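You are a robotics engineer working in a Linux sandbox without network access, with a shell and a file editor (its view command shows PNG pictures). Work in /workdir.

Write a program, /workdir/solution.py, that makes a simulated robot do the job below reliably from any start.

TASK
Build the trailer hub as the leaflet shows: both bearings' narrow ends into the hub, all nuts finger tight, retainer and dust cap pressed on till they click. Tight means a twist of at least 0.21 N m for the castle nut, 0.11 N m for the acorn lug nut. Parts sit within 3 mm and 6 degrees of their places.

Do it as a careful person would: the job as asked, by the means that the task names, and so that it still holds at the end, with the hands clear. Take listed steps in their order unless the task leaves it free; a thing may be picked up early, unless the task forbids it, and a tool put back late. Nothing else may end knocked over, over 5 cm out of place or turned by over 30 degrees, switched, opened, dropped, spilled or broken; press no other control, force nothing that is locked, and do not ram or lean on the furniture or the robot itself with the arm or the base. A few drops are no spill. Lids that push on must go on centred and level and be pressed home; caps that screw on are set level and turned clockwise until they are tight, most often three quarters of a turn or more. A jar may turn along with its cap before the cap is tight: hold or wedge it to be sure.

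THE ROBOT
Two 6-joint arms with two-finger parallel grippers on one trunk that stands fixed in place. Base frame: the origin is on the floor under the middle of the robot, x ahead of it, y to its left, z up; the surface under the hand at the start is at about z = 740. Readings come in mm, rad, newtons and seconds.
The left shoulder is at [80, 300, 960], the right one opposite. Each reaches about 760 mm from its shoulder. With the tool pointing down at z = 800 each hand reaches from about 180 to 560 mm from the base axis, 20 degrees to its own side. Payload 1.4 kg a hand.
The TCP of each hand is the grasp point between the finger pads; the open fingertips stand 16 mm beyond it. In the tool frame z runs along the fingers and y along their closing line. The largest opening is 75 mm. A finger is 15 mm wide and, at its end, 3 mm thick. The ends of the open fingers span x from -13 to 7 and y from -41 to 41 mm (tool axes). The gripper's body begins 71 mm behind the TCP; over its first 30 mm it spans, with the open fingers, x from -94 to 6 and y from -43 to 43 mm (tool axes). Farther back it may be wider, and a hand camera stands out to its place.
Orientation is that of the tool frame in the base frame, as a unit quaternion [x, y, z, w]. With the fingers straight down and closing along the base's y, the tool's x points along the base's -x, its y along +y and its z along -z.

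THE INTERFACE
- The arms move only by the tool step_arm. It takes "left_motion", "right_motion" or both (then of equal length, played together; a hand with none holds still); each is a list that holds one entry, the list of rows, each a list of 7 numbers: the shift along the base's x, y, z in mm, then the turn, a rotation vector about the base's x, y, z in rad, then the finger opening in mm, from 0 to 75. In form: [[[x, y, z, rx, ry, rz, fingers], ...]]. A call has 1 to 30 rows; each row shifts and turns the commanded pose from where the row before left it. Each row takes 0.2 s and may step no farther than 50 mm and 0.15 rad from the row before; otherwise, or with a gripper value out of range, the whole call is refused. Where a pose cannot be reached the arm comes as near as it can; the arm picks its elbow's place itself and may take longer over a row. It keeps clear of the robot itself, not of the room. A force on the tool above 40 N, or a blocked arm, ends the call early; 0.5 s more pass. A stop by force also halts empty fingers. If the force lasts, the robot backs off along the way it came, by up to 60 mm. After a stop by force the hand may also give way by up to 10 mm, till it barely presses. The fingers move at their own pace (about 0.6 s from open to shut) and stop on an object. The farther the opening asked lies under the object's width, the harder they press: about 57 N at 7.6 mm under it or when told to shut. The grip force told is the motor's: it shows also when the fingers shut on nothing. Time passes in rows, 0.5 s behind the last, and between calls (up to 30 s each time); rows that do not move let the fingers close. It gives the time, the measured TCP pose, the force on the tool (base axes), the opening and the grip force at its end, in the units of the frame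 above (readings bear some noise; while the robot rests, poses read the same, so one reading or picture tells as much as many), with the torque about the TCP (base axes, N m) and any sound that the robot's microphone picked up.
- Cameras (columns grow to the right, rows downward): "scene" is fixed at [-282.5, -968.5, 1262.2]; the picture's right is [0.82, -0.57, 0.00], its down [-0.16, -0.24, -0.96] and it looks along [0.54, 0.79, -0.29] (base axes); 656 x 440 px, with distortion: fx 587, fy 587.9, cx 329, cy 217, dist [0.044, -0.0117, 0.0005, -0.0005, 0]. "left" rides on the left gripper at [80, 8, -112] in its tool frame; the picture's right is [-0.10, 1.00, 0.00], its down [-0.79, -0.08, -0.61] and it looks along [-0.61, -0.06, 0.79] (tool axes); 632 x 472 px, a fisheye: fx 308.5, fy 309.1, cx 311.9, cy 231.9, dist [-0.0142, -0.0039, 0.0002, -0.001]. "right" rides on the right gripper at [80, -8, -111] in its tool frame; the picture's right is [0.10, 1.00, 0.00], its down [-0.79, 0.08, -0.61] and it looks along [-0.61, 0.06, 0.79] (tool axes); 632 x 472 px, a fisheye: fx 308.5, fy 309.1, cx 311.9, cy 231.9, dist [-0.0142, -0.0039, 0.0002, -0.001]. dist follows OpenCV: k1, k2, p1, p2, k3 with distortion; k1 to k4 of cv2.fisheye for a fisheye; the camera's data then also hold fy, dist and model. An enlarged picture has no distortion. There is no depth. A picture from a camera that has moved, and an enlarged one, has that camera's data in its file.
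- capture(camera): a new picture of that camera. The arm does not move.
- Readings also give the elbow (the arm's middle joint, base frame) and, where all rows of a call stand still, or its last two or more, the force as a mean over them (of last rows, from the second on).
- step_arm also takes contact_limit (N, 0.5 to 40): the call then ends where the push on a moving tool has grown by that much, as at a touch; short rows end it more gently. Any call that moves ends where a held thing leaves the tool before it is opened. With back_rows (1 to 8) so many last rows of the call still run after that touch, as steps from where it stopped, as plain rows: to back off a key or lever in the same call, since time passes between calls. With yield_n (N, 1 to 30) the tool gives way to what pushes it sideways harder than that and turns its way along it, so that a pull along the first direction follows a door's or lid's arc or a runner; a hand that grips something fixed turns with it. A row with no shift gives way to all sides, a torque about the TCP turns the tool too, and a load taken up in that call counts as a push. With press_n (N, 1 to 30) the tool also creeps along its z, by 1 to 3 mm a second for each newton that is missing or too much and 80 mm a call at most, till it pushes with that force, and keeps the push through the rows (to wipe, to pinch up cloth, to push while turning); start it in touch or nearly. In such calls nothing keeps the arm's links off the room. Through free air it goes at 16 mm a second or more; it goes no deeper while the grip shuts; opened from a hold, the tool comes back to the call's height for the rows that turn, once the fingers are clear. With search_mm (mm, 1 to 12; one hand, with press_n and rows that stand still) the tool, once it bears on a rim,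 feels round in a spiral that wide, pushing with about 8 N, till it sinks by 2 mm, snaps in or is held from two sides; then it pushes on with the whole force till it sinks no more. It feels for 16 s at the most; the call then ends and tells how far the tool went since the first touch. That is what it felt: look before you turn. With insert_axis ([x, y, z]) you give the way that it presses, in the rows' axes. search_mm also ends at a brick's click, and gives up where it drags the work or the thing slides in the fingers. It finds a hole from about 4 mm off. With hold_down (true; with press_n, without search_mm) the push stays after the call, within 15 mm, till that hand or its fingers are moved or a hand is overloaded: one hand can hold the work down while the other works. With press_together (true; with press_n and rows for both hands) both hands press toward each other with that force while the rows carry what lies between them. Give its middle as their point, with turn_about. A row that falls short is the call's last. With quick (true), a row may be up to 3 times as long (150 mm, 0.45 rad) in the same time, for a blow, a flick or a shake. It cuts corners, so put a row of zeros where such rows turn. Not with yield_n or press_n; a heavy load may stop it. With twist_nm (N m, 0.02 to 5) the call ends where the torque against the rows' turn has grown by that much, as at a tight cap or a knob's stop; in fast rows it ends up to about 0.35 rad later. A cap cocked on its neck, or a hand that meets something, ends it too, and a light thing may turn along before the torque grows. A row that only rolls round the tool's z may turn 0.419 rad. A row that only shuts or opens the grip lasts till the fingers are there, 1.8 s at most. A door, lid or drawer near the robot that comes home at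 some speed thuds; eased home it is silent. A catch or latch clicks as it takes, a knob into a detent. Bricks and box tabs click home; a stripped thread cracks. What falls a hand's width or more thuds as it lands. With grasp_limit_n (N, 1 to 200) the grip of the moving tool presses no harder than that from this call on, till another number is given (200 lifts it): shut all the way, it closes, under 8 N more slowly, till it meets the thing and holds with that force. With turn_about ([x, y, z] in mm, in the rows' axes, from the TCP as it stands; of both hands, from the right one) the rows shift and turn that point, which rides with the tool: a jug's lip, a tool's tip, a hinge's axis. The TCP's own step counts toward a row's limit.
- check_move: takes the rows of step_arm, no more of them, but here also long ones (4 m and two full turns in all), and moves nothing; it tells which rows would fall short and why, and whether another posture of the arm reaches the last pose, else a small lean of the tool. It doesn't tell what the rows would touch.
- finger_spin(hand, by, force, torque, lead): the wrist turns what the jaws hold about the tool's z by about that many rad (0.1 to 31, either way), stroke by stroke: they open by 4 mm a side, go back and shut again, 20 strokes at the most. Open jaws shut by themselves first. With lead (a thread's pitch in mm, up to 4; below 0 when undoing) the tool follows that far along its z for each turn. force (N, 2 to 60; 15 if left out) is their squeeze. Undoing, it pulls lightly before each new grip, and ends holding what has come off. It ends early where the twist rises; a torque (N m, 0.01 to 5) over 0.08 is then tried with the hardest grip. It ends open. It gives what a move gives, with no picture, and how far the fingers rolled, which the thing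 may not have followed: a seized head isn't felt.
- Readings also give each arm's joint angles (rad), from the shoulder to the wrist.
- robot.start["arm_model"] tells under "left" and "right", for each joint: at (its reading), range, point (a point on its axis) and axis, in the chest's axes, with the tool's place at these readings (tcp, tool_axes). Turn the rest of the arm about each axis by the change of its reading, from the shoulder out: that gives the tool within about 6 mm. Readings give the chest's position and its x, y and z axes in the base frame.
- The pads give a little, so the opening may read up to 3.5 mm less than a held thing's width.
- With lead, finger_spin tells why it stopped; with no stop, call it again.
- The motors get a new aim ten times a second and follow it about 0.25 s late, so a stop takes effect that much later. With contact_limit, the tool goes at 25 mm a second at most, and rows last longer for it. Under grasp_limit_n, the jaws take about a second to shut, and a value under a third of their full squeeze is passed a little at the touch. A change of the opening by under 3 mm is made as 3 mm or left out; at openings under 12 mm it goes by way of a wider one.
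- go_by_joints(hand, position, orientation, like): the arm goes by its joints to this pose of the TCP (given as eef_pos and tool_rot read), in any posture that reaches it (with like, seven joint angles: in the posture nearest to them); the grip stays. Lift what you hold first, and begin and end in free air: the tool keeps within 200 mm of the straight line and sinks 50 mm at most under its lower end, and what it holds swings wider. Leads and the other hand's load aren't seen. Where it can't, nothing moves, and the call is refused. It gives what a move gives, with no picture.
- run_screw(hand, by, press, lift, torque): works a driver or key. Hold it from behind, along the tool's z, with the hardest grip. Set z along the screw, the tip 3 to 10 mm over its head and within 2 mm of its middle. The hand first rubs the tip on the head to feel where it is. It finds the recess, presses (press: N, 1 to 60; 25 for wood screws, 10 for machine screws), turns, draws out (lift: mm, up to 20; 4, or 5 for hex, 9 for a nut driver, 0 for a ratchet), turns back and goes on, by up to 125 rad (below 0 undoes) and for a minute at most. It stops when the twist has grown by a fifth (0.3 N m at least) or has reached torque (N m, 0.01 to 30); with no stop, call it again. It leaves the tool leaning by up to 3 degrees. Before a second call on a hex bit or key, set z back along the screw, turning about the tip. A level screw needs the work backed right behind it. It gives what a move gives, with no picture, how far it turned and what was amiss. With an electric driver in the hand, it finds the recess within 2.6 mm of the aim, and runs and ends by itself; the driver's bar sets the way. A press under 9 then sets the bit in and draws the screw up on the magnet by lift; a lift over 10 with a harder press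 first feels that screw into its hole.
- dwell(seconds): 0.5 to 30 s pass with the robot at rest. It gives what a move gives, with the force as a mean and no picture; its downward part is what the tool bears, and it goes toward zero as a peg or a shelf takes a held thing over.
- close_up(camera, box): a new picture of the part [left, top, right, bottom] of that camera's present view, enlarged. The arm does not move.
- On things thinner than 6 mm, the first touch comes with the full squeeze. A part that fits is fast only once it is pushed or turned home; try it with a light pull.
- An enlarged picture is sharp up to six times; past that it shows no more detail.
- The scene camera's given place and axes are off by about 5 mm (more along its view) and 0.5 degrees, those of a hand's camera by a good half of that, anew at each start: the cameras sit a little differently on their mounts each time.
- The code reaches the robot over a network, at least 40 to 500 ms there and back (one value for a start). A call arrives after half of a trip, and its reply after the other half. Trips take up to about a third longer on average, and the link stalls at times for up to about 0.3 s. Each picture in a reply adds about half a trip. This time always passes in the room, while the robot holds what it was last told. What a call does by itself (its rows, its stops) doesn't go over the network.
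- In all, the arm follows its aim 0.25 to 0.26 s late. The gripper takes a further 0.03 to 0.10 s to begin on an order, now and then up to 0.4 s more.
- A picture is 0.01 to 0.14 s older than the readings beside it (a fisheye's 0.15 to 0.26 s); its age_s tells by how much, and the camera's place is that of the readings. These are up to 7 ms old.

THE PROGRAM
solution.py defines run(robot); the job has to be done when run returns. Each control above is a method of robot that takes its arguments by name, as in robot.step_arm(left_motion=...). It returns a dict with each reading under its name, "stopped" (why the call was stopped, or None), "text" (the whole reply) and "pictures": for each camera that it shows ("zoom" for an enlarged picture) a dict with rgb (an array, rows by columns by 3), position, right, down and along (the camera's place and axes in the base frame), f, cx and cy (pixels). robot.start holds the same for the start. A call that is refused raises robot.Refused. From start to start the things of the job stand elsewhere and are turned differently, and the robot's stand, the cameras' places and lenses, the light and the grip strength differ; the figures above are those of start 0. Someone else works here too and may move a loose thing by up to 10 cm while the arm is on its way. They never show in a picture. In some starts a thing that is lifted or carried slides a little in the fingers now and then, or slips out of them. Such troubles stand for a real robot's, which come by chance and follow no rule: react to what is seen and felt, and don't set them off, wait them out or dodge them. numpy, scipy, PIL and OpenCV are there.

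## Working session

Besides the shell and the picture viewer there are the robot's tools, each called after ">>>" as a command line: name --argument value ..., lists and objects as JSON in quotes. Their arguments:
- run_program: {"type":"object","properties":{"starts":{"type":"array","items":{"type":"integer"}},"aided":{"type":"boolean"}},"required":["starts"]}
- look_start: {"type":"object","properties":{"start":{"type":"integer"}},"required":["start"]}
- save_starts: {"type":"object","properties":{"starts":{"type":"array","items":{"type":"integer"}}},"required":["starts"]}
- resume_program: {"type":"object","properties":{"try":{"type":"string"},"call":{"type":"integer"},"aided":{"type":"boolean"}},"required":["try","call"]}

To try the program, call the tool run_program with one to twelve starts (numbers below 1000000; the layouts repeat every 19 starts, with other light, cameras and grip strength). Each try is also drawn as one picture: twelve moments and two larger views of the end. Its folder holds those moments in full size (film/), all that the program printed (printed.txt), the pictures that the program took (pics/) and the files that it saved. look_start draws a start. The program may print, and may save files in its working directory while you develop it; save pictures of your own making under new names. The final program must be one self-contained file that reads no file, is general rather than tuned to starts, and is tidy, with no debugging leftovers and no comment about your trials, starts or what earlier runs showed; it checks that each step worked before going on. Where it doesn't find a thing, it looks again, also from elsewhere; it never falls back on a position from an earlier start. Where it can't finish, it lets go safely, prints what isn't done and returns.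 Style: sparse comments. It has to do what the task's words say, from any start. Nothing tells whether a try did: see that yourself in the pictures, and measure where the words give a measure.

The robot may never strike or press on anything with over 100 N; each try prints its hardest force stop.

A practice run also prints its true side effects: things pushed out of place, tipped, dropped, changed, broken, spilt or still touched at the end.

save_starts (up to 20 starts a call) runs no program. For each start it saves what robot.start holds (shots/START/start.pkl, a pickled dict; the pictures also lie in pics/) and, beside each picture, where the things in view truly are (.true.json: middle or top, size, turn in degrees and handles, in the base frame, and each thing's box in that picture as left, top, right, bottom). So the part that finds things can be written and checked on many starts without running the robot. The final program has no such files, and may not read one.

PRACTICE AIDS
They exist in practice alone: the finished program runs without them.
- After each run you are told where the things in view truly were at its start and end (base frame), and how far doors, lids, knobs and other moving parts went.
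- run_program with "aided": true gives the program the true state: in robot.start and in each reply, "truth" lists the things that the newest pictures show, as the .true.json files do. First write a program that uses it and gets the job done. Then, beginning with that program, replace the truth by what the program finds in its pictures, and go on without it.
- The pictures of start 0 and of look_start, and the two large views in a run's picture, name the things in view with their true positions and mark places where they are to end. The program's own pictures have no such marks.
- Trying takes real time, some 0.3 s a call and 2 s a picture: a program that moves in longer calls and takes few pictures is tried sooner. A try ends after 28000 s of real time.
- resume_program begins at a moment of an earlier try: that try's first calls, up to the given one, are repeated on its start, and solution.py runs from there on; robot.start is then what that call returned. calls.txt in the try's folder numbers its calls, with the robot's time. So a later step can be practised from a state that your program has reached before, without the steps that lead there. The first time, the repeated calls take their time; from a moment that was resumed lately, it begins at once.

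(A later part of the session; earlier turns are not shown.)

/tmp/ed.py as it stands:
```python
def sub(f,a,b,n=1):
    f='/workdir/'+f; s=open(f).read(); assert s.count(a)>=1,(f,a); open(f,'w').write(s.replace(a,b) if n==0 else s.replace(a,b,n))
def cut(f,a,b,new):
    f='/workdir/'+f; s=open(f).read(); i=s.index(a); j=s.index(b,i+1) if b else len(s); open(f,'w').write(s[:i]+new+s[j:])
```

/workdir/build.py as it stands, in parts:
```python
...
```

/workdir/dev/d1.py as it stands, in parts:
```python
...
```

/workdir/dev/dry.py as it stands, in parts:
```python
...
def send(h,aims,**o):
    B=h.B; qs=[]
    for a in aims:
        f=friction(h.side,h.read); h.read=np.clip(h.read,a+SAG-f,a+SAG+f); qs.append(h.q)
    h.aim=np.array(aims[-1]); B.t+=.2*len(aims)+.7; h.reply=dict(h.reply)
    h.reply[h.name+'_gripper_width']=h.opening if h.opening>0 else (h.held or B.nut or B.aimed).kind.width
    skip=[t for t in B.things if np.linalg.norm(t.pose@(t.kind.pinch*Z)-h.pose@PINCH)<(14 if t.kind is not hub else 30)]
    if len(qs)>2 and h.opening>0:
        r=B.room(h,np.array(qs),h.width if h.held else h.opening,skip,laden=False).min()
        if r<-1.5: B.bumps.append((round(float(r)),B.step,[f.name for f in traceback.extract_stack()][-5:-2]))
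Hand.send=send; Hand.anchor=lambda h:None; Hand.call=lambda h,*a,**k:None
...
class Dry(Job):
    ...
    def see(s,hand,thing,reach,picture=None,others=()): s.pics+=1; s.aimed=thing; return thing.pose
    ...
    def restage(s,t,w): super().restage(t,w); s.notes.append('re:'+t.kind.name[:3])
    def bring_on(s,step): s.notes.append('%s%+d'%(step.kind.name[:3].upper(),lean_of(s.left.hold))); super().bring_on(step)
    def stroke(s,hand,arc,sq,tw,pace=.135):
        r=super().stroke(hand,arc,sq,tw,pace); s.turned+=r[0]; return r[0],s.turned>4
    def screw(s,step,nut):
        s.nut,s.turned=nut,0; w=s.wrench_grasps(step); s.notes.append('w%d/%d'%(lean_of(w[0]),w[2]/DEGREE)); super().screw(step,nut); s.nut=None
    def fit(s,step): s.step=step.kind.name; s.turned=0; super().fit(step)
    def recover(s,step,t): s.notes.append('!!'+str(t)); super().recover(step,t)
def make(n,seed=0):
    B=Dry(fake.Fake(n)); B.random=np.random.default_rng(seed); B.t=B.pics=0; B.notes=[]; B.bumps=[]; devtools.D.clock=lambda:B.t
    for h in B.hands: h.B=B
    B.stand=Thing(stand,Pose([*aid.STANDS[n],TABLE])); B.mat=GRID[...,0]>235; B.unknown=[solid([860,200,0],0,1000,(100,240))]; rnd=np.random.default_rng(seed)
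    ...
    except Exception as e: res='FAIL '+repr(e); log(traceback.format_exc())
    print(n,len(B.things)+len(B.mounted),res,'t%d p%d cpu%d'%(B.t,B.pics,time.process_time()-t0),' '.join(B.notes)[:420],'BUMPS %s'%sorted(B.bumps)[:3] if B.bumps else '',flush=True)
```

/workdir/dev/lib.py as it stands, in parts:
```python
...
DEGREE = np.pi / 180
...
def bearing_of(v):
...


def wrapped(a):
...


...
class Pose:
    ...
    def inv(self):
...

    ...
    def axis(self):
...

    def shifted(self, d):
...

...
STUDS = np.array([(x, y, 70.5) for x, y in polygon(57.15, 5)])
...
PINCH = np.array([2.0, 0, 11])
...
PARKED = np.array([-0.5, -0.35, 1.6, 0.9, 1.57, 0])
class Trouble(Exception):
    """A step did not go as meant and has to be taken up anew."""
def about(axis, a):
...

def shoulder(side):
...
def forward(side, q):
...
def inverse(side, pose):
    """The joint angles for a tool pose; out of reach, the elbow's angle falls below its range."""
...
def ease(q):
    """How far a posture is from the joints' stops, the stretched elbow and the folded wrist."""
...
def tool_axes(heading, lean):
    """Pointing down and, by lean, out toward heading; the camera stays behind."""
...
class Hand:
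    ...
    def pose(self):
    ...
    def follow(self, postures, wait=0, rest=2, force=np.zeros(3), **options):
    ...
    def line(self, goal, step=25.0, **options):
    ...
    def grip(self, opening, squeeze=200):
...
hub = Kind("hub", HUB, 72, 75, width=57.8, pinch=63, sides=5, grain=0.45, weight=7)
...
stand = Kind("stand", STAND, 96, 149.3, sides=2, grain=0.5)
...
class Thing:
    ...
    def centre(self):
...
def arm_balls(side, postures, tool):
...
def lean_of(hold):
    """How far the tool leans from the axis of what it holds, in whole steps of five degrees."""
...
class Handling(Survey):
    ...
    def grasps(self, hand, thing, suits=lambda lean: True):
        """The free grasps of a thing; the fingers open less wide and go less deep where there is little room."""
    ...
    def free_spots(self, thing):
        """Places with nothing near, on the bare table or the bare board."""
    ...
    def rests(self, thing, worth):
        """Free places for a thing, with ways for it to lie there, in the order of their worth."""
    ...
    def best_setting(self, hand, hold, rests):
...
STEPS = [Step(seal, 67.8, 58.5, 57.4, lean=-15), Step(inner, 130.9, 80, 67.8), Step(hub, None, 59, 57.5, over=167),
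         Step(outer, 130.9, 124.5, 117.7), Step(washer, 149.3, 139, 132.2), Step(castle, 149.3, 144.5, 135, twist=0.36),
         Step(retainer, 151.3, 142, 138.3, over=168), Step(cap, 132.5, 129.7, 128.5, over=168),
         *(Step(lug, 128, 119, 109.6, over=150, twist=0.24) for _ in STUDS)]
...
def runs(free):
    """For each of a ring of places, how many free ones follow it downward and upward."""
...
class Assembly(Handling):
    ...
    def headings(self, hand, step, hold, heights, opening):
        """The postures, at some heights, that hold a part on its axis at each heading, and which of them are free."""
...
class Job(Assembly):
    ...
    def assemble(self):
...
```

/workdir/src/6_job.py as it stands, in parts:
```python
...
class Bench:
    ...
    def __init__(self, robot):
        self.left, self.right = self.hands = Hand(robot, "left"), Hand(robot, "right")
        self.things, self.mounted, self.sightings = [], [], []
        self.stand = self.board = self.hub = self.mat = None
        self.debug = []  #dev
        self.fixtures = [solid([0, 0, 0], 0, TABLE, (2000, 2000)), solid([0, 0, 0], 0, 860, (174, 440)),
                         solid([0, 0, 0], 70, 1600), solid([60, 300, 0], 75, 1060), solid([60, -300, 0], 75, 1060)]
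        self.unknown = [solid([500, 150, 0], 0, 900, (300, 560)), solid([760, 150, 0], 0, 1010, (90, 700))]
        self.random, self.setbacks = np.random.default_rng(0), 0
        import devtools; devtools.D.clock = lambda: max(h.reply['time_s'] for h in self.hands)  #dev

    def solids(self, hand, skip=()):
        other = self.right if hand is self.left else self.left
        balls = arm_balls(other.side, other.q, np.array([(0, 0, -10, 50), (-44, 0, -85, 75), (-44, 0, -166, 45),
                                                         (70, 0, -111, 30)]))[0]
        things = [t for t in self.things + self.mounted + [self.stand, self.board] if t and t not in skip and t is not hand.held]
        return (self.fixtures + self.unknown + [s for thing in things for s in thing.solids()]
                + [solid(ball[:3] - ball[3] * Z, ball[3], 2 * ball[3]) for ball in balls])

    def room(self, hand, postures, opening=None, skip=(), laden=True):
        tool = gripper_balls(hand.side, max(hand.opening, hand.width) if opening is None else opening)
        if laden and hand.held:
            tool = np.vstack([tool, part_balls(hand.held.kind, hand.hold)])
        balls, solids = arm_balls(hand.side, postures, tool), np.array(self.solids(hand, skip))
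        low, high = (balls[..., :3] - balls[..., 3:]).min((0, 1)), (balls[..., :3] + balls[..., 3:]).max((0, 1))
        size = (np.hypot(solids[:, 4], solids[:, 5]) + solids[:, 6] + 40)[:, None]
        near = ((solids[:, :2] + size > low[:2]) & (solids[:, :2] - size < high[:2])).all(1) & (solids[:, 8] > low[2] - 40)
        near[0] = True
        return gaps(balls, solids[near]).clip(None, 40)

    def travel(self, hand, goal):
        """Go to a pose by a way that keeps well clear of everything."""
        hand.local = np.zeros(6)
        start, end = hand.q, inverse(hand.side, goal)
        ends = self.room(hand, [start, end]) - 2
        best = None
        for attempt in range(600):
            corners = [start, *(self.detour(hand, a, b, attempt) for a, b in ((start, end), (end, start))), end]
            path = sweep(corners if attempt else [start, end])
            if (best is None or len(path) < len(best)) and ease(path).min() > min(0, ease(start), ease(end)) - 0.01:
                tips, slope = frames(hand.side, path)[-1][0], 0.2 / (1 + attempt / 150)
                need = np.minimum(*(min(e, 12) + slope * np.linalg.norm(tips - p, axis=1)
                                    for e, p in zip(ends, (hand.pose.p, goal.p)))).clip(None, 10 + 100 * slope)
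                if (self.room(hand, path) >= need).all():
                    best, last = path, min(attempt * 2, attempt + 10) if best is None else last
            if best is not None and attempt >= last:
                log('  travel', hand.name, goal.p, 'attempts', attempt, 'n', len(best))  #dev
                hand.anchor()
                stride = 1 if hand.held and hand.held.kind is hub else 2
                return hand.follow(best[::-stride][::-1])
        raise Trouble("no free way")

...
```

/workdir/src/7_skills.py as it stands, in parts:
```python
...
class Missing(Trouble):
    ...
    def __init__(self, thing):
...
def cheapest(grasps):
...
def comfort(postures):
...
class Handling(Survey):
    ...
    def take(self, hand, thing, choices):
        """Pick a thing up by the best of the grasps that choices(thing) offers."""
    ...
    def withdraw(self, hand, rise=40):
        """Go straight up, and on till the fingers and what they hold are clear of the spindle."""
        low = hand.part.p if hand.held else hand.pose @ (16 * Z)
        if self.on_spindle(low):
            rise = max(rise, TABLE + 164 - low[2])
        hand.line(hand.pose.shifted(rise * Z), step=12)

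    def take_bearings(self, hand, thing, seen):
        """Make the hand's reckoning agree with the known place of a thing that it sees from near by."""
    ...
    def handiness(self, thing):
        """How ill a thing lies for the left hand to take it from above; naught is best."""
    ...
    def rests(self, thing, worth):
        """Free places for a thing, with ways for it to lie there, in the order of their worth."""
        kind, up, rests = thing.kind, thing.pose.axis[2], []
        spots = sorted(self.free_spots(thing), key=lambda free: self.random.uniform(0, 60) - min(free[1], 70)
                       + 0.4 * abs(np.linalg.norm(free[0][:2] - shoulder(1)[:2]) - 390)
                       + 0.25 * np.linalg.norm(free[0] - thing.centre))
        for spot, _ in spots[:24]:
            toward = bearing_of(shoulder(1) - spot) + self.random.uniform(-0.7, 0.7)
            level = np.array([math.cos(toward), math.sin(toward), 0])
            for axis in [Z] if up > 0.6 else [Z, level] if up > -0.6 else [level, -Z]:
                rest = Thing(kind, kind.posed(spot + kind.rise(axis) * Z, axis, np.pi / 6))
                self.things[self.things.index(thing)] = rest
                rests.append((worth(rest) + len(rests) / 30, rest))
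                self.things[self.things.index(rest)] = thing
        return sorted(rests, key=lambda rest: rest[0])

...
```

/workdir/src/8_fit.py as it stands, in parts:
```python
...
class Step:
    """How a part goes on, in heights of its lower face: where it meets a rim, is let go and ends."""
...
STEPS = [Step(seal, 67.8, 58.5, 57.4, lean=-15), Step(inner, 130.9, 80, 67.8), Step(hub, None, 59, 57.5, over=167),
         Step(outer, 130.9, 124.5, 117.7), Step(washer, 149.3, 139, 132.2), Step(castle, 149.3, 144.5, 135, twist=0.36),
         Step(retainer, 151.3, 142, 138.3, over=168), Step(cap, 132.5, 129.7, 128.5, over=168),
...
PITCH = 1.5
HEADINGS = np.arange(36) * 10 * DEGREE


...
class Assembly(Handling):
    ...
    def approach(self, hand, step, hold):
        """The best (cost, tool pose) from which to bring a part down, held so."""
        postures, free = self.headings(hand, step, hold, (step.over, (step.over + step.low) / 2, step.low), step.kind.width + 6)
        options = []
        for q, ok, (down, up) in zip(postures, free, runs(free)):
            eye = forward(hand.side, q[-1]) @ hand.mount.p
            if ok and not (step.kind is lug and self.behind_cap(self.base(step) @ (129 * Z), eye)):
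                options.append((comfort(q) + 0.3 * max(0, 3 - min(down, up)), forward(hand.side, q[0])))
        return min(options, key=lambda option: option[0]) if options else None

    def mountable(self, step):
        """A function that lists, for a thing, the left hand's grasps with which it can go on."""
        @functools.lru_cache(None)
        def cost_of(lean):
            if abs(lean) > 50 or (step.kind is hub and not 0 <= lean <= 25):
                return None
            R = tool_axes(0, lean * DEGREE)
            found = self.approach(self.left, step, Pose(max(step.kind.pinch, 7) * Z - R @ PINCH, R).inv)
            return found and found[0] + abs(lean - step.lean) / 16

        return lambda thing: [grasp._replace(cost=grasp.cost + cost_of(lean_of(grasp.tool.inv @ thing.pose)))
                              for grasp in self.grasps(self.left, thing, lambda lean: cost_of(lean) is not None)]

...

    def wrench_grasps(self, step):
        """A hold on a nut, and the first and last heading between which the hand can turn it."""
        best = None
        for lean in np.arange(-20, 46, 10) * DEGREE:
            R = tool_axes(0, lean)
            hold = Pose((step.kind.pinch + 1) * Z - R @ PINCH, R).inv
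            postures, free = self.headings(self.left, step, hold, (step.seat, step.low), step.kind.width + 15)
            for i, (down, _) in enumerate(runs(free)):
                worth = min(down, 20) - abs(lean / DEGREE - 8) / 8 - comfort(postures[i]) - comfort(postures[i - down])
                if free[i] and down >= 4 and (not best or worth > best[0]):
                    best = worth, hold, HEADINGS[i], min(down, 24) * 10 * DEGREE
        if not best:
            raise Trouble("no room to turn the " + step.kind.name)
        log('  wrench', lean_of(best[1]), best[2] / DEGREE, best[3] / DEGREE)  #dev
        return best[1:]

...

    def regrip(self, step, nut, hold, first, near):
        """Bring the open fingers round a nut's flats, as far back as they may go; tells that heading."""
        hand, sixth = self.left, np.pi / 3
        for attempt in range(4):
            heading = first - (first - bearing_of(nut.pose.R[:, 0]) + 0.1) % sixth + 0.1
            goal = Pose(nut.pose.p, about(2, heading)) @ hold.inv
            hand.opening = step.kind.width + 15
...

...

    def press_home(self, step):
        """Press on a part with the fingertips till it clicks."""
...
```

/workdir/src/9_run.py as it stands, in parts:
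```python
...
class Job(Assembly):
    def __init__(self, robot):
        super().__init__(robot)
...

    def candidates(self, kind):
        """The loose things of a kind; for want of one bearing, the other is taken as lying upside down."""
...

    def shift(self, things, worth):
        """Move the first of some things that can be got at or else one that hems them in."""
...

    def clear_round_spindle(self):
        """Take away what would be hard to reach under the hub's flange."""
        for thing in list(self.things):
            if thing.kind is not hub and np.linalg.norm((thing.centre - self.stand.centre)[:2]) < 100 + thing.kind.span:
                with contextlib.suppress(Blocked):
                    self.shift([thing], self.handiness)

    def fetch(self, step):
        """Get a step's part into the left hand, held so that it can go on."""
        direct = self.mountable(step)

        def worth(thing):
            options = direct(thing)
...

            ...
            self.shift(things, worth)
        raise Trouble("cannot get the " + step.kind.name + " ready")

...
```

```bash
cd /workdir && python3 - <<'P'
import sys; sys.path.insert(0,'/tmp')
from ed import *
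J='src/6_job.py'
cut(J,'    def solids(','        things = [','''    def solids(self, hand, skip=(), planning=True):
        """What a hand has to keep clear of; in a plan, the other arm has made way."""
        other = self.right if hand is self.left else self.left
        bulk = np.array([(0, 0, -10, 50), (-44, 0, -85, 75), (-44, 0, -166, 45), (70, 0, -111, 30)])
        balls = arm_balls(other.side, PARKED if planning else other.q, bulk)[0]
''')
sub(J,'skip=(), laden=True):','skip=(), laden=True, planning=True):')
sub(J,'np.array(self.solids(hand, skip))','np.array(self.solids(hand, skip, planning))')
sub(J,'self.room(hand, [start, end]) - 2','self.room(hand, [start, end], planning=False) - 2')
sub(J,'(self.room(hand, path) >= need)','(self.room(hand, path, planning=False) >= need)')
sub('dev/dry.py',"h.opening if h.opening>0 else","h.opening if h.opening not in (0,34) else")
sub('dev/dry.py',"if r<-1.5:","if r<-3.6:")
sub('dev/dry.py',"    def recover(s,step,t): s.notes.append('!!'+str(t)); super().recover(step,t)","    def recover(s,step,t):\n        s.notes.append('!!'+str(t))\n        if s.setbacks>2: raise KeyError\n        super().recover(step,t)")
sub('dev/dry.py',"' '.join(B.notes)[:420]","' '.join(B.notes)[:330]")
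sub('dev/dry.py',"sorted(B.bumps)[:3]","sorted(B.bumps)[:1]")
P
python3 build.py; cd dev; (timeout 570 python3 dry.py 0 0 1 2 3 4 5 6 7 8 9 > /tmp/a.txt 2>&1 &) ; timeout 570 python3 dry.py 0 10 11 12 13 14 15 16 17 18 > /tmp/b.txt 2>&1; sleep 20; cat /tmp/a.txt /tmp/b.txt
```

```text
0 13 OK t933 p145 cpu31 GRE-15 INN+35 re:cas re:ret re:lug HUB+15 re:out OUT+5 WAS+45 CAS+15 w10/200 RET+15 DUS+15 LUG-35 w10/170 LUG-45 w30/170 re:lug LUG+15 w10/200 !!no free way w10/200 re:lug LUG-35 w30/150 re:lug LUG+15 w10/150 
1 13 OK t971 p150 cpu30 re:gre GRE-15 INN+25 re:lug HUB+25 re:out OUT+0 re:was WAS+15 CAS+15 w10/200 RET+15 DUS+15 LUG+15 w10/140 LUG-45 w30/170 re:lug LUG+25 w20/90 re:lug LUG-45 w30/150 re:lug LUG+15 w10/150 
2 13 OK t861 p135 cpu24 GRE-15 INN+15 re:lug HUB+15 OUT+5 WAS+15 CAS+0 w10/200 RET+45 DUS+15 LUG+15 w10/190 LUG-45 w30/190 re:lug LUG-35 w10/200 re:lug LUG+15 w10/110 re:lug LUG-35 w10/130 BUMPS [(-4, 'lug nut', ['fit', 'fit', 'let_go'])]
3 13 OK t853 p134 cpu19 GRE-15 INN+15 HUB+15 re:out OUT+5 WAS+35 CAS+15 w10/200 RET+15 DUS+15 LUG-45 w10/150 LUG-45 w30/140 re:lug LUG+15 w10/200 re:lug LUG-35 w30/180 re:lug LUG+15 w10/170 BUMPS [(-4, 'grease seal', ['bring_on', 'bring_on', 'sink'])]
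4 13 OK t811 p134 cpu18 GRE-15 INN+45 HUB+15 OUT+5 WAS+25 CAS+25 w10/200 RET+15 DUS+15 LUG-45 w10/150 re:lug LUG-35 w30/140 re:lug LUG-45 w10/170 re:lug LUG-45 w30/180 re:lug LUG-35 w10/170 
5 13 OK t791 p131 cpu19 GRE-15 INN+15 re:lug HUB+15 OUT+5 WAS+25 CAS+15 w10/200 RET+25 DUS+15 LUG+15 w10/170 LUG-45 w30/170 LUG-45 w10/200 re:lug LUG-35 w30/150 re:lug LUG-45 w10/150 BUMPS [(-4, 'grease seal', ['bring_on', 'bring_on', 'sink'])]
6 13 FAIL KeyError() t817 p135 cpu37 re:gre GRE-15 INN+15 re:ret re:cas re:lug HUB+15 OUT+5 WAS+25 CAS+15 w10/200 RET+15 DUS+15 LUG-35 w10/170 re:lug LUG-45 w30/160 re:lug LUG-35 w10/200 re:lug LUG-35 w30/160 !!cannot get at the lug nut !!cannot get at the lug nut !!cannot get at the lug nut 
7 13 FAIL KeyError() t852 p134 cpu40 GRE-15 INN+15 re:ret HUB+15 re:out OUT+5 WAS+35 CAS+15 w10/200 RET+15 DUS+15 re:lug LUG+15 w10/170 re:lug LUG-35 w30/170 re:lug LUG-35 w20/90 re:lug LUG+15 w30/160 !!cannot get at the lug nut !!cannot get at the lug nut !!cannot get at the lug nut 
8 13 OK t723 p122 cpu9 GRE-15 INN+15 HUB+15 OUT+5 WAS+15 CAS+15 w10/200 RET+15 DUS+15 LUG-45 w10/190 LUG-45 w30/190 LUG-45 w10/200 LUG-45 w10/110 re:lug LUG-35 w10/130 
10 13 OK t850 p135 cpu23 GRE-15 INN+25 HUB+15 OUT+5 WAS+25 CAS+15 w10/200 RET+15 DUS+15 LUG-45 w10/170 re:lug LUG-35 w30/160 re:lug LUG+15 w0/200 re:lug LUG-35 w30/160 re:lug LUG-35 w10/150 
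11 13 OK t870 p139 cpu27 re:gre GRE-15 INN+45 re:lug HUB+15 re:out OUT+5 WAS+35 CAS+35 w10/200 RET+25 DUS+15 LUG+15 w10/150 LUG-45 w30/140 LUG-45 w10/200 re:lug LUG-35 w30/180 re:lug LUG-35 w10/170 
12 13 FAIL KeyError() t815 p128 cpu33 GRE-15 INN+15 re:lug HUB+15 re:out OUT+5 WAS+45 CAS+15 w10/200 RET+15 DUS+15 LUG-45 w10/170 re:lug LUG-35 w30/160 re:lug LUG+15 w20/90 re:lug LUG-35 w30/160 !!cannot get at the lug nut !!cannot get at the lug nut !!cannot get at the lug nut 
13 13 OK t874 p138 cpu26 GRE-15 INN+15 re:lug HUB+15 re:out OUT+5 WAS+45 CAS+15 w10/200 re:ret RET+15 DUS+15 LUG-45 w10/170 LUG-45 w30/170 LUG-45 w10/200 re:lug LUG-35 w30/150 re:lug LUG-35 w10/150 
14 13 OK t891 p143 cpu25 GRE+45 INN+15 re:lug HUB+15 re:out OUT+5 WAS+35 re:cas CAS+15 w10/200 RET+15 DUS+15 LUG-35 w10/170 LUG-45 w30/160 re:lug LUG+15 w10/200 re:lug LUG+15 w30/160 re:lug LUG-35 w10/150 
15 12 FAIL KeyError() t623 p106 cpu19 GRE-15 INN+15 re:cas HUB+15 re:out OUT+5 WAS+45 CAS+15 w10/200 RET+25 DUS+15 LUG-45 w10/150 re:lug LUG-45 w30/150 re:lug LUG-35 w10/150 !!no free way w10/150 !!no free way w10/150 !!no free way 
16 13 OK t949 p149 cpu29 GRE-15 INN+15 HUB+25 re:out OUT+5 WAS+45 re:cas CAS+15 w10/200 re:ret RET+15 DUS+15 LUG-45 w10/130 re:lug LUG-35 w10/119 re:lug LUG-45 w20/80 re:lug LUG-35 w30/200 re:lug LUG+25 w20/80 
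17 13 FAIL KeyError() t785 p127 cpu28 GRE-15 INN+15 re:dus re:lug HUB+15 re:out OUT+5 WAS+45 CAS+15 w10/200 RET+15 DUS+15 LUG-45 w10/170 LUG-45 w30/170 re:lug LUG-45 w10/180 re:lug LUG+15 w30/160 !!cannot get at the lug nut !!cannot get at the lug nut !!cannot get at the lug nut BUMPS [(-4, 'hub', ['restage', 'take', 'line'])]
18 13 OK t778 p127 cpu14 GRE-15 INN+15 HUB+15 OUT+5 WAS+15 CAS+45 w10/200 RET+15 DUS+15 LUG-45 w10/170 LUG-45 w30/170 LUG-45 w10/200 re:lug LUG+15 w30/150 re:lug LUG-35 w10/150 
```

```bash
cd /workdir/dev; tail -1 /tmp/a.txt; for n in 6 7 12 17; do python3 d1.py $n | cut -c1-230; done; grep -B3 -A1 TROUBLE /tmp/dry/15/log.txt /tmp/dry/0/log.txt | head -30| cut -c1-200
```

```text
8 13 OK t723 p122 cpu9 GRE-15 INN+15 HUB+15 OUT+5 WAS+15 CAS+15 w10/200 RET+15 DUS+15 LUG-45 w10/190 LUG-45 w30/190 LUG-45 w10/200 LUG-45 w10/110 re:lug LUG-35 w10/130 
Blocked('cannot get at the lug nut')
mounted 12 stand [480. 275. 740.] board [459. -31. 740.] hands [array([429.81, 314.32, 904.6 ]), array([ 340.93, -453.32, 1173.8 ])]
lug nut [380. 323. 755.] [ 0.82 -0.13 -0.56] spots 188
   rests [(array([446., 456.]), 0), (array([402., 412.]), 0), (array([358., 412.]), 0), (array([424., 412.]), 0), (array([380., 412.]), 0)]
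Blocked('cannot get at the lug nut')
mounted 12 stand [510. 215. 740.] board [475. -55. 740.] hands [array([467.43, 262.36, 903.99]), array([ 340.96, -453.34, 1173.83])]
lug nut [601. 236. 750.] [ 0.99 -0.12 -0.05] spots 247
   rests [(array([446., 368.]), 0), (array([468., 368.]), 0), (array([468., 412.]), 0), (array([446., 434.]), 0), (array([424., 412.]), 0)]
   left [] []
   right [] []
Blocked('cannot get at the lug nut')
mounted 12 stand [500. 210. 740.] board [506. -92. 740.] hands [array([457.46, 257.42, 904.6 ]), array([ 340.94, -453.46, 1173.87])]
lug nut [558. 202. 759.] [0.91 0.42 0.  ] spots 256
   rests [(array([424., 368.]), 0), (array([446., 346.]), 0), (array([468., 368.]), 0), (array([402.,  82.]), 0), (array([512., 368.]), 0)]
   left [] []
   right [] []
Blocked('cannot get at the lug nut')
mounted 12 stand [490. 220. 740.] board [494. -90. 740.] hands [array([447.45, 267.33, 904.34]), array([ 340.96, -453.34, 1173.83])]
lug nut [618. 239. 750.] [ 0.41  0.91 -0.05] spots 237
   rests [(array([446., 368.]), 0), (array([468., 368.]), 0), (array([446., 412.]), 0), (array([402., 368.]), 0), (array([402., 434.]), 0)]
   left [] []
   right [] []
/tmp/dry/15/log.txt- 618.4   sink [ -4.3   -0.49 110.33] [ 0.2  0.4 -1.2]
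/tmp/dry/15/log.txt- 622.3   wrench 10 50.00 150.00
/tmp/dry/15/log.txt- 622.3   wrench 10 50.00 150.00
/tmp/dry/15/log.txt: 622.3 TROUBLE lug nut 0 no free way ['fit', 'fit', 'screw', 'screw', 'regrip', 'travel']
/tmp/dry/15/log.txt- 624.0   wrench 10 50.00 150.00
/tmp/dry/15/log.txt- 624.0   wrench 10 50.00 150.00
/tmp/dry/15/log.txt: 624.0 TROUBLE lug nut 1 no free way ['fit', 'fit', 'screw', 'screw', 'regrip', 'travel']
/tmp/dry/15/log.txt- 624.0   wrench 10 50.00 150.00
/tmp/dry/15/log.txt- 624.0   wrench 10 50.00 150.00
/tmp/dry/15/log.txt: 624.0 TROUBLE lug nut 2 no free way ['fit', 'fit', 'screw', 'screw', 'regrip', 'travel']
/tmp/dry/15/log.txt- 624.0 Traceback (most recent call last):
--
/tmp/dry/0/log.txt- 657.2   stroke 70.00 False w 19.10 drift [-2.28  1.07 -5.97] [0.01, 0.01, 0.02]
/tmp/dry/0/log.txt- 660.2   wrench 10 70.00 200.00
/tmp/dry/0/log.txt- 660.2   wrench 10 70.00 200.00
/tmp/dry/0/log.txt: 660.2 TROUBLE lug nut 0 no free way ['fit', 'fit', 'screw', 'screw', 'regrip', 'travel']
/tmp/dry/0/log.txt- 660.2   wrench 10 70.00 200.00Traceback (most recent call last):
  File "/workdir/dev/d1.py", line 12, in <module>
    G=B.grasps(h,t); L=sorted({lean_of(tool.inv@t.pose) for _,tool in G})
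                                                            ^^^^^^
ValueError: too many values to unpack (expected 2)
```

```bash
cd /workdir/dev; sleep 60; tail -1 /tmp/a.txt; cat > d1.py <<'P'
from dry import *
n=int(sys.argv[1]); B=make(n,0); devtools.D.on=False
def rec(step,t): raise KeyError(t)
B.recover=rec
if len(sys.argv)>2:
    def stop(): raise KeyError
    B.clear_round_spindle=stop
try: B.assemble()
except KeyError as e: print(e)
print('mounted',len(B.mounted),'stand',B.stand.pose.p)
for t in B.things:
    if np.linalg.norm((t.centre-B.stand.centre)[:2])>140: continue
    print(t.kind.name,t.centre,t.pose.axis,'spots',len(B.free_spots(t)))
    R=B.rests(t,B.handiness); print('   rests',[(r.centre[:2].round(),int(r.pose.axis[2])) for _,r in R[:5]])
    for h in B.hands:
        G={lean_of(g.tool.inv@t.pose):g for g in B.grasps(h,t)}
        print('  ',h.name,[(l,int(g.gape),bool(B.best_setting(h,g.tool.inv@t.pose,R))) for l,g in G.items()])
P
for n in 6 7 12 17; do python3 d1.py $n 1| cut -c1-230; done
```

```text
9 13 FAIL KeyError() t713 p116 cpu100 GRE+45 INN+15 HUB+25 re:out re:out re:out re:out re:out re:out re:out re:out !!cannot get the outer bearing ready re:out re:out re:out re:out re:out re:out re:out re:out !!cannot get the outer bearing ready re:out re:out re:out re:out re:out re:out re:out re:out !!cannot get the outer bearing ready 

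mounted 2 stand [480. 275. 740.]
hub [516. 407. 777.] [0. 0. 1.] spots 14
   rests [(array([402., 478.]), 0), (array([534., 478.]), 0), (array([424., 500.]), 0), (array([402., 500.]), 0), (array([446., 500.]), 0)]
   left [(-55, 71, True), (-45, 71, True), (-35, 71, True), (-25, 71, True), (-15, 71, True), (-5, 71, True), (5, 71, True), (15, 71, True), (25, 71, True), (35, 71, True), (45, 71, True), (55, 63, True), (0, 71, True)]
   right []
retainer [563. 272. 747.] [0. 0. 1.] spots 108
   rests [(array([402., 478.]), 0), (array([402., 456.]), 0), (array([424.,  60.]), 0), (array([380., 412.]), 0), (array([380., 456.]), 0)]
   left [(5, 53, True), (15, 47, True), (25, 45, True)]
   right []
lug nut [380. 323. 755.] [ 0.82 -0.13 -0.56] spots 109
   rests [(array([380., 456.]), 0), (array([402., 500.]), 0), (array([380., 390.]), 0), (array([380., 478.]), 0), (array([358., 478.]), 0)]
   left [(125, 28, False), (135, 36, False), (145, 36, False), (155, 36, False), (165, 36, False), (175, 36, False), (-180, 28, False)]
   right []
lug nut [579. 209. 750.] [-0.5   0.86 -0.05] spots 109
   rests [(array([402.,  82.]), 0), (array([402.,  38.]), 0), (array([402.,  60.]), 0), (array([446.,  60.]), 0), (array([402., 500.]), 0)]
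   left [(180, 48, True), (-95, 36, True), (-75, 36, True), (-65, 36, True)]
   right []

mounted 2 stand [510. 215. 740.]
retainer [427. 219. 753.] [-0.24 -0.22  0.95] spots 117
   rests [(array([380., 324.]), 0), (array([380., 302.]), 0), (array([424., 368.]), 0), (array([358., 302.]), 0), (array([358., 280.]), 0)]
   left [(-45, 53, True), (-35, 53, True), (-25, 53, True), (-15, 45, True), (-5, 47, True), (5, 53, True), (15, 53, True), (25, 53, True), (35, 53, True), (45, 53, True), (55, 53, True), (65, 53, False), (0, 47, True), (-55, 45, 
   right [(25, 53, True), (35, 53, True), (45, 53, True)]
lug nut [601. 236. 750.] [ 0.99 -0.12 -0.05] spots 130
   rests [(array([446., 346.]), 0), (array([424., 368.]), 0), (array([424., 346.]), 0), (array([402., 324.]), 0), (array([424., 390.]), 0)]
   left [(115, 36, False), (125, 36, False), (135, 36, False)]
   right []
lug nut [515.  86. 750.] [-1.    0.   -0.05] spots 132
   rests [(array([424.,  38.]), 0), (array([292.,  -6.]), 0), (array([402.,  38.]), 0), (array([468.,  38.]), 0), (array([402.,  16.]), 0)]
   left [(180, 40, True), (-95, 36, True), (-85, 36, True), (-75, 36, True), (-65, 36, True), (-55, 36, True), (-45, 36, True), (-90, 36, True)]
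   right [(180, 40, True)]
lug nut [388. 154. 750.] [ 0.89 -0.45 -0.05] spots 134
   rests [(array([380., 126.]), 0), (array([380., 148.]), 0), (array([402.,  38.]), 0), (array([270.,  16.]), 0), (array([270.,  -6.]), 0)]
   left [(180, 48, True), (75, 36, False), (85, 36, False), (95, 36, False), (105, 36, False), (115, 36, False), (125, 36, False), (135, 36, False), (145, 36, False), (90, 36, False)]
   right [(180, 48, False), (-125, 36, True), (-115, 36, True), (-105, 36, True), (-95, 36, True), (-85, 36, True), (-75, 36, True), (-65, 36, True), (-55, 36, True), (75, 36, True), (85, 36, True), (95, 36, True), (105, 36, True)

mounted 2 stand [500. 210. 740.]
castle nut [510. 340. 748.] [0. 0. 1.] spots 163
   rests [(array([402., 346.]), 0), (array([402., 368.]), 0), (array([424., 368.]), 0), (array([380., 368.]), 0), (array([380., 456.]), 0)]
   left [(-5, 36, True), (5, 36, True), (15, 42, True), (25, 42, True), (35, 42, True), (45, 42, True), (0, 36, True)]
   right []
lug nut [503. 138. 760.] [ 0.87 -0.48 -0.05] spots 157
   rests [(array([336.,  82.]), 0), (array([402.,  82.]), 0), (array([314.,  -6.]), 0), (array([292.,  60.]), 0), (array([270.,  -6.]), 0)]
   left [(180, 40, True), (95, 36, False), (105, 36, False), (115, 30, False), (125, 28, False), (135, 36, False), (145, 36, False), (90, 36, False)]
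   right [(180, 48, False), (-105, 30, True), (-95, 36, True), (115, 36, True), (125, 36, True), (135, 36, True), (145, 36, True)]
lug nut [558. 202. 759.] [0.91 0.42 0.  ] spots 157
   rests [(array([446., 346.]), 0), (array([402.,  82.]), 0), (array([380., 346.]), 0), (array([380., 390.]), 0), (array([380., 368.]), 0)]
   left [(105, 30, False), (115, 30, False), (125, 30, False)]
   right []

mounted 2 stand [490. 220. 740.]
castle nut [585. 313. 748.] [0. 0. 1.] spots 123
   rests [(array([534., 368.]), 0), (array([534., 390.]), 0), (array([556., 390.]), 0), (array([512., 390.]), 0), (array([534., 434.]), 0)]
   left [(-5, 42, True), (5, 42, True), (15, 42, True), (25, 42, True), (35, 42, True), (45, 42, True), (0, 42, True)]
   right []
dust cap [360. 237. 758.] [0. 0. 1.] spots 59
   rests [(array([292.,  60.]), 0), (array([292.,  16.]), 0), (array([336., 258.]), 0), (array([336., 280.]), 0), (array([292., 214.]), 0)]
   left [(-45, 63, True), (-35, 57, True), (-25, 63, True), (-15, 63, True), (-5, 57, True), (5, 63, True), (15, 63, True), (25, 63, True), (35, 63, True), (45, 63, True), (55, 63, True), (0, 63, True)]
   right [(35, 63, True), (45, 63, True), (55, 55, True)]
lug nut [569. 192. 755.] [-0.79  0.07 -0.62] spots 111
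   rests [(array([446.,  -6.]), 0), (array([534., 368.]), 0), (array([424., -50.]), 0), (array([424.,  82.]), 0), (array([336.,  60.]), 0)]
   left [(-115, 33, True), (-105, 33, True), (-95, 33, True), (-85, 33, True), (-90, 33, True)]
   right []
lug nut [618. 239. 750.] [ 0.41  0.91 -0.05] spots 111
   rests [(array([556., 412.]), 0), (array([512., 368.]), 0), (array([534., 390.]), 0), (array([314.,  16.]), 0), (array([402., 104.]), 0)]
   left [(180, 48, True), (-95, 36, True), (-85, 36, True), (-75, 36, True), (85, 36, False), (95, 36, False), (105, 36, False), (115, 36, False), (125, 36, False), (135, 36, False), (145, 36, False), (-90, 36, True), (90, 36, Fal
   right []
```

```bash
cd /workdir && python3 - <<'P'
import sys; sys.path.insert(0,'/tmp')
from ed import *
K='src/7_skills.py'
cut(K,'        for spot, _ in spots[:24]:','                rest = Thing(','''        for k, (spot, _) in enumerate(spots[:24]):
            toward = bearing_of(shoulder(1) - spot) + (0, 1.3, 0, -1.3, 0, np.pi)[k % 6] + self.random.uniform(-0.6, 0.6)
            level = np.array([math.cos(toward), math.sin(toward), 0])
            for axis in [Z] if up > 0.6 and kind is not lug else [Z, level] if up > -0.6 or kind is lug else [level, -Z]:
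''')
F='src/8_fit.py'
sub(F,'Step(outer, 130.9, 124.5, 117.7)','Step(outer, 130.9, 125.8, 117.7)')
sub(F,'def mountable(self, step):','def mountable(self, step, most):')
sub(F,'if abs(lean) > 50 or (step','if not -50 <= lean <= most or (step')
R='src/9_run.py'
cut(R,'        direct = self.mountable(step)','        raise Trouble("cannot get the','''        direct, anyhow = self.mountable(step, 50 if step.kind is lug else 37), self.mountable(step, 50)

        def worth(thing):
            options = direct(thing)
            return cheapest(options).cost if options else 9 + self.handiness(thing)

        for moves in range(6):
            things = sorted(self.candidates(step.kind), key=lambda t: worth(t) + self.random.uniform(0, 3 * self.setbacks))
            for choices in (direct, anyhow)[:1 + (moves > 1 or self.setbacks > 0)]:
                if choices(things[0]):
                    return self.take(self.left, things[0], choices)
            self.shift(things, worth)
''')
cut(R,'    def clear_round_spindle(','    def fetch(','''    def clear_round_spindle(self):
        """Take away what would be hard to reach once the hub is on."""
        for _ in range(2):
            self.mounted += [Thing(hub, self.stand.pose @ Pose(57.5 * Z)), Thing(cap, self.stand.pose @ Pose(128.5 * Z))]
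            near = [t for t in self.things if t.kind is not hub for apart in [np.linalg.norm((t.centre - self.stand.centre)[:2])]
                    if apart < 100 or (apart < 220 and all(len(self.grasps(hand, t)) < 6 for hand in self.hands))]
            del self.mounted[-2:]
            for thing in near:
                with contextlib.suppress(Blocked):
                    self.restage(thing, self.handiness)

''')
P
python3 build.py; cd dev; cat > d4.py <<'P'
from dry import *
n=int(sys.argv[1]); B=make(n,0); devtools.D.on=False
tr=B.travel
def travel(h,goal):
    try: return tr(h,goal)
    except Trouble:
        q=inverse(h.side,goal); print('from',h.pose.p,h.q,ease(h.q),'to',goal.p,q,ease(q),B.room(h,[h.q,q]),h.opening); raise KeyError
B.travel=travel
try: B.assemble()
except KeyError as e: print(e)
print(B.notes)
P
python3 d4.py 15 & python3 d4.py 0; wait
```

```text
['GRE-15', 'INN+15', 're:cas', 'HUB+15', 'OUT+35', 're:was', 'WAS+15', 'CAS+15', 'w10/200', 'RET+25', 'DUS+15', 'LUG-45', 'w10/150', 're:lug', 'LUG-45', 'w30/150', 're:lug', 'LUG-35', 'w10/150', '!!out of reach', 'w10/150', '!!out of reach', 'w10/150', '!!out of reach']
['GRE-15', 'INN+35', 're:cas', 're:ret', 'HUB+15', 'OUT+35', 're:was', 'WAS+15', 'CAS+15', 'w10/200', 'RET+15', 'DUS+15', 'LUG-45', 'w10/170', 're:lug', 'LUG-35', 'w30/170', 're:lug', 'LUG+15', 'w10/200', 're:lug', 'LUG-35', 'w30/150', 're:lug', 'LUG+15', 'w10/150']
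```

```bash
cd /workdir/dev && cat > d5.py <<'P'
from dry import *
devtools.D.on=False
B=make(9,0); B.things=[]; B.right.read=PARKED; B.unknown=[]; step=STEPS[8]; step.stud=0
for r in (470,500,515):
  B.stand.pose=Pose([60+r*.95,300-r*.312,740]); rad=bearing_of(B.stand.pose.p-shoulder(1))
  for pinch,play in ((21,15),(25,15),(25,9)):
    out=[]
    for a in range(-108,109,18):
        B.hub=Thing(hub,Pose(B.stand.pose@(57.5*Z),about(2,rad+a*DEGREE))); B.mounted=[B.hub,Thing(cap,Pose(B.stand.pose@(128.5*Z)))]+[Thing(lug,B.hub.pose@Pose(s-18*Z)) for s in STUDS[1:]]
        best=(0,0)
        for lean in range(0,51,5):
            R=tool_axes(0,lean*DEGREE); hold=Pose(pinch*Z-R@PINCH,R).inv
            p,free=B.headings(B.left,step,hold,(step.seat,117),19.1+play)
            best=max(best,(max([d*10 for (d,_),f in zip(runs(free),free) if f],default=0),lean))
        out.append('%3d/%2d'%best)
    print(r,pinch,play,' '.join(out),flush=True)
P
python3 d5.py
```

```text
470 21 15 130/10 140/10 150/10 140/15  80/20  80/20 100/20  90/20  90/15 140/15 150/10 140/15 120/30
470 25 15 130/25 140/10 140/20 150/20 120/20 100/20 100/20 110/20 130/20 140/20 140/15 140/10 130/25
470 25 9 210/20 190/25 170/25 150/25 140/25 120/25 120/25 130/25 130/25 150/25 180/15 210/15 220/15
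500 21 15 130/10 100/15  60/50  40/50  50/30  50/30  60/25  60/30  50/30  40/50  70/45 100/15 120/10
500 25 15 120/25 110/20 110/20  70/20  50/25  60/25  60/30  60/30  60/25  70/20 110/20 110/20 120/25
500 25 9 170/25 150/25 130/25 110/25  80/25  70/30  60/30  70/25  90/25 110/25 130/25 160/25 180/20
515 21 15 110/35  80/50  60/50  30/50  30/40  50/30  50/30  50/30  40/35  40/50  60/45  80/50 100/50
515 25 15 110/25 100/20  70/20  40/50  30/40  50/30  60/30  50/30  40/35  40/50  70/20 100/20 110/25
515 25 9 150/25 130/25 110/25  70/25  40/30  60/30  60/30  50/30  50/25  70/25 110/25 140/25 160/25
```

```bash
cd /workdir && python3 - <<'P'
import sys; sys.path.insert(0,'/tmp')
from ed import *
F='src/8_fit.py'
sub(F,'''HEADINGS = np.arange(36) * 10 * DEGREE
''','''SIXTH = np.pi / 3
HEADINGS = np.arange(36) * 10 * DEGREE
Wrench = collections.namedtuple("Wrench", "hold gape first span")
''')
cut(F,'    def wrench_grasps(','    def stroke(','''    def wrench(self, step):
        """The hold on a nut with which the hand can turn it farthest, and the heading to start from."""
        best = None
        for play, lean in itertools.product((15, 10), np.arange(-10, 41, 5)):
            R, gape = tool_axes(0, lean * DEGREE), step.kind.width + play
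            hold = Pose((24 if step.kind is lug else 9) * Z - R @ PINCH, R).inv
            postures, free = self.headings(self.left, step, hold, (step.seat, step.seat + 7), gape)
            for i, (down, _) in enumerate(runs(free)):
                worth = min(down, 19) + play / 2 - abs(lean - 10) / 8 - comfort(postures[i]) - comfort(postures[i - down])
                worth -= 8 * (down < 7)
                if free[i] and down >= 4 and (not best or worth > best[0]):
                    best = worth, Wrench(hold, gape, HEADINGS[i], min(down, 19) * 10 * DEGREE)
        if not best:
            raise Trouble("no room to turn the " + step.kind.name)
        log('  wrench', lean_of(best[1].hold), best[1].gape, best[1].first / DEGREE, best[1].span / DEGREE)  #dev
        return best[1]

''')
cut(F,'    def regrip(','    def press_home(','''    def regrip(self, nut, wrench, near):
        """Bring the open fingers round a nut's flats, as far back as they may go; tells by how much they fall short."""
        hand, slack = self.left, max(0.1, SIXTH - wrench.span + 0.2)
        hand.opening = wrench.gape

        def shortfall():
            return max(-0.1, (wrench.first - bearing_of(nut.pose.R[:, 0]) + slack) % SIXTH - slack)

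        for attempt in range(4):
            short = shortfall()
            goal = Pose(nut.pose.p, about(2, wrench.first - short)) @ wrench.hold.inv
            if attempt:
                hand.line(goal, step=8)
            elif near:
                back = (wrench.first - short - bearing_of((hand.pose @ wrench.hold).R[:, 0]) + 1) % (2 * np.pi) - 1
                hand.follow([inverse(hand.side, goal.turned(about(2, -a), nut.pose.p))
                             for a in np.linspace(back, 0, int(abs(back) / 0.25) + 2)[1:]], wait=3, quick=True, grasp_limit_n=200)
            else:
                self.travel(hand, max((goal.shifted(h * Z) for h in (20, 13, 6)), key=lambda pose: ease(inverse(hand.side, pose)) > 0))
            seen = self.see(hand, nut, 8, others=[(t.kind.shape, t.pose) for t in self.mounted if t.kind is cap])
            nut.pose = Pose(seen.p, about(2, bearing_of(seen.R[:, 0])))
            miss = (hand.pose @ wrench.hold).inv @ nut.pose
            log('  regrip', miss.p, wrapped(6 * bearing_of(miss.R[:, 0])) / 6 / DEGREE)  #dev
            room = 3.5 + attempt / 2
            if (abs(miss.p) < (room, (wrench.gape - nut.kind.width) / 2 - 2, room)).all() and abs(wrapped(6 * (short - shortfall()))) < 1.2:
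                hand.hold = hand.pose.inv @ nut.pose
                return short
        raise Trouble("cannot get a grip on the " + nut.kind.name)

    def screw(self, step, nut):
        """Run a nut down with a light grip, stroke by stroke, and tighten it slowly till it twice stops the hand."""
        hand, kind, wrench = self.left, step.kind, self.wrench(step)
        stiff, stops, total = False, 0, 0.0
        while total < 20 * np.pi:
            expected = bearing_of(nut.pose.R[:, 0])
            arc = (wrench.span // SIXTH * SIXTH or wrench.span) - self.regrip(nut, wrench, total > 0)
            lag = wrapped(bearing_of(nut.pose.R[:, 0]) - expected)
            if stiff or (total > 0 and lag > 0.2):
                turned, stiff = self.stroke(hand, np.clip(arc, 0.3, 0.7), 200, step.twist, 0.03)
                stops = (stops + 1) * (stiff and abs(hand.width - kind.width) < 2.5)
            else:
                turned, stiff = self.stroke(hand, max(arc, 0.3), 270 / kind.radius, 0.16)
                stiff = stiff or hand.width > kind.width + 0.8
            nut.pose = Pose(nut.pose.p - turned * PITCH / 2 / np.pi * Z, about(2, bearing_of((hand.pose @ wrench.hold).R[:, 0])))
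            total += max(turned, 0.5)
            if stops > 1:
                hand.grip(wrench.gape)
                return self.withdraw(hand, 30)
        raise Trouble("the " + kind.name + " does not come tight")

''')
sub(F,'''                options.append((comfort(q) + 0.3 * max(0, 3 - min(down, up)), forward(hand.side, q[0])))
''','''                tool, cost = forward(hand.side, q[0]), comfort(q) + 0.3 * max(0, 3 - min(down, up))
                if step.kind is hub:
                    # A stud that points away from the shoulder would be hard to reach.
                    cost += 0.6 * math.cos(5 * (bearing_of((tool @ hold).R[:, 0]) - bearing_of(tool.p - shoulder(hand.side))))
                options.append((cost, tool))
''')
K='src/7_skills.py'
sub(K,'''        hand.line(hand.pose.shifted(rise * Z), step=12)

    def take_bearings''','''        rise = max(np.arange(rise, 0, -5), key=lambda h: ease(inverse(hand.side, hand.pose.shifted(h * Z))) > -0.08)
        hand.line(hand.pose.shifted(rise * Z), step=12)

    def take_bearings''')
J='src/6_job.py'
sub(J,'self.stand = self.board = self.hub = self.mat = None','self.stand = self.board = self.hub = self.started = self.mat = None')
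sub(J,'''        things = [t for t in self.things + self.mounted + [self.stand, self.board] if t and t not in skip and t is not hand.held]
''','''        things = [t for t in (*self.things, *self.mounted, self.stand, self.board, None if planning else self.started)
                  if t and t not in skip and t is not hand.held]
''')
cut('src/9_run.py','    def __init__(self, robot):','    def candidates(','')
sub('dev/dry.py',"w=s.wrench_grasps(step); s.notes.append('w%d/%d'%(lean_of(w[0]),w[2]/DEGREE))","w=s.wrench(step); s.notes.append('w%d/%d'%(w.gape-step.kind.width+.1,w.span/DEGREE+.1))")
P
python3 build.py; cd dev; (timeout 570 python3 dry.py 0 9 12 15 6 7 17 0 1 2 3  > /tmp/a.txt 2>&1 &) ; timeout 570 python3 dry.py 1 9 12 15 6 7 17 16 1 13 > /tmp/b.txt 2>&1; sleep 20; cat /tmp/a.txt /tmp/b.txt
```

```text
9 13 OK t906 p141 cpu24 GRE-25 INN+15 re:lug HUB+25 OUT+35 re:was WAS+15 re:cas CAS+15 w15/150 re:ret RET+15 DUS+25 LUG-45 w10/180 LUG-45 w10/190 LUG-45 w10/80 LUG-45 w15/190 re:lug LUG+25 w10/90 
12 13 OK t900 p142 cpu36 GRE-15 INN+15 re:lug re:lug HUB+25 OUT+35 re:was WAS+15 CAS+15 w15/190 RET+15 DUS+15 LUG-35 w15/170 LUG-45 w15/190 re:lug LUG-35 w15/170 re:lug LUG+15 w10/190 re:lug LUG+45 w10/190 
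15 13 OK t915 p139 cpu32 GRE-15 INN+15 re:cas HUB+15 OUT+35 re:was WAS+15 CAS+15 w15/190 RET+25 DUS+15 LUG-45 w10/190 re:lug LUG-45 w10/190 re:lug LUG-35 w15/180 re:lug LUG+15 w15/190 re:lug LUG-35 w15/180 
6 13 FAIL KeyError() t798 p129 cpu37 re:gre GRE-15 INN+15 re:ret re:lug HUB+15 OUT+15 WAS+25 CAS+15 w15/190 RET+15 DUS+15 LUG-35 w15/190 re:lug LUG-35 w15/190 re:lug LUG-35 w15/190 re:lug LUG-35 w10/190 !!cannot get at the lug nut !!cannot get at the lug nut !!cannot get at the lug nut 
7 13 OK t907 p144 cpu41 GRE-15 INN+15 re:ret re:lug re:lug HUB+25 OUT+25 WAS+35 CAS+15 w15/190 RET+15 DUS+15 LUG+25 w15/150 re:lug LUG-45 w15/190 re:lug LUG+25 w15/150 re:lug LUG-35 w10/190 re:lug LUG+15 w10/190 
17 13 OK t887 p140 cpu32 GRE-15 INN+15 re:cas re:lug re:lug HUB+15 OUT+35 re:was WAS+15 CAS+15 w15/190 RET+15 DUS+25 LUG-45 w15/190 LUG-45 w15/190 LUG-45 w15/190 re:lug LUG-45 w10/190 re:lug LUG+15 w10/190 BUMPS [(-4, 'hub', ['restage', 'take', 'line'])]
0 13 OK t946 p144 cpu33 GRE-15 INN+35 re:cas re:ret HUB+15 OUT+35 re:was WAS+15 CAS+15 w15/190 RET+15 DUS+15 LUG-45 w15/190 re:lug LUG-35 w15/190 re:lug LUG+15 w15/190 re:lug LUG-35 w10/190 re:lug LUG+15 w10/190 
1 13 OK t945 p144 cpu31 re:gre GRE-15 INN+25 re:lug HUB+25 re:out OUT+15 re:was WAS+15 CAS+15 w15/190 RET+15 DUS+15 LUG+25 w15/130 LUG-45 w15/190 re:lug LUG+25 w15/130 re:lug LUG-45 w10/190 re:lug LUG+15 w10/190 
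9 13 FAIL KeyError() t864 p132 cpu37 GRE-25 INN+15 HUB+25 OUT+35 re:was WAS+15 re:cas CAS+15 w15/150 re:ret RET+15 DUS+25 LUG-45 w10/180 re:lug LUG+15 w10/170 re:lug LUG+25 w10/90 re:lug LUG+15 w15/190 !!cannot get at the lug nut !!cannot get at the lug nut !!cannot get at the lug nut 
12 13 OK t849 p137 cpu28 GRE-15 INN+15 re:cas re:lug re:lug HUB+25 OUT+35 re:was WAS+15 CAS+15 w15/190 RET+15 DUS+15 LUG+45 w10/190 LUG-45 w10/190 LUG-45 w15/160 LUG-45 w15/190 re:lug LUG+15 w15/170 
15 13 OK t842 p131 cpu23 GRE-15 INN+15 re:cas HUB+15 OUT+35 re:was WAS+15 CAS+15 w15/190 RET+25 DUS+15 LUG-45 w10/190 LUG-45 w10/190 LUG-45 w15/180 re:lug LUG-45 w15/190 re:lug LUG+15 w15/180 
6 13 OK t832 p136 cpu27 re:gre GRE-15 INN+15 re:ret re:lug HUB+15 OUT+15 WAS+25 CAS+15 w15/190 RET+15 DUS+15 LUG-45 w10/190 LUG-45 w10/190 LUG-45 w15/190 re:lug LUG-35 w15/190 re:lug LUG-45 w15/190 
7 13 OK t818 p133 cpu26 GRE-15 INN+15 re:ret re:lug re:lug HUB+25 OUT+25 WAS+35 CAS+15 w15/190 RET+15 DUS+15 LUG-35 w10/190 LUG-45 w10/190 LUG-45 w15/150 LUG-45 w15/190 re:lug LUG-35 w15/150 
17 13 FAIL KeyError() t735 p121 cpu34 GRE-15 INN+35 re:cas re:lug HUB+15 OUT+35 re:was WAS+15 CAS+15 w15/190 RET+15 DUS+25 LUG+15 w10/190 LUG-45 w10/190 LUG-45 w15/190 re:lug LUG-35 w15/190 !!cannot get at the lug nut !!cannot get at the lug nut !!cannot get at the lug nut 
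16 13 OK t861 p137 cpu24 GRE-15 INN+15 re:lug HUB+25 OUT+35 re:was WAS+15 re:cas CAS+15 w15/190 re:ret RET+15 DUS+15 LUG-45 w10/190 LUG-45 w10/190 LUG-45 w15/150 LUG-45 w15/190 re:lug LUG-35 w15/140 
1 13 OK t907 p140 cpu30 re:gre GRE-15 INN+25 re:lug HUB+25 re:out OUT+15 re:was WAS+15 CAS+15 w15/190 RET+15 DUS+15 LUG+15 w10/190 LUG-45 w10/190 LUG-45 w15/130 re:lug LUG+15 w15/190 re:lug LUG-45 w15/120 
13 13 OK t922 p140 cpu31 GRE-15 INN+15 re:lug HUB+15 OUT+35 re:was WAS+15 CAS+15 w15/190 re:ret RET+15 DUS+15 LUG+15 w10/190 LUG-45 w10/190 re:lug LUG-35 w15/190 re:lug LUG-35 w15/190 re:lug LUG-35 w15/190 
```

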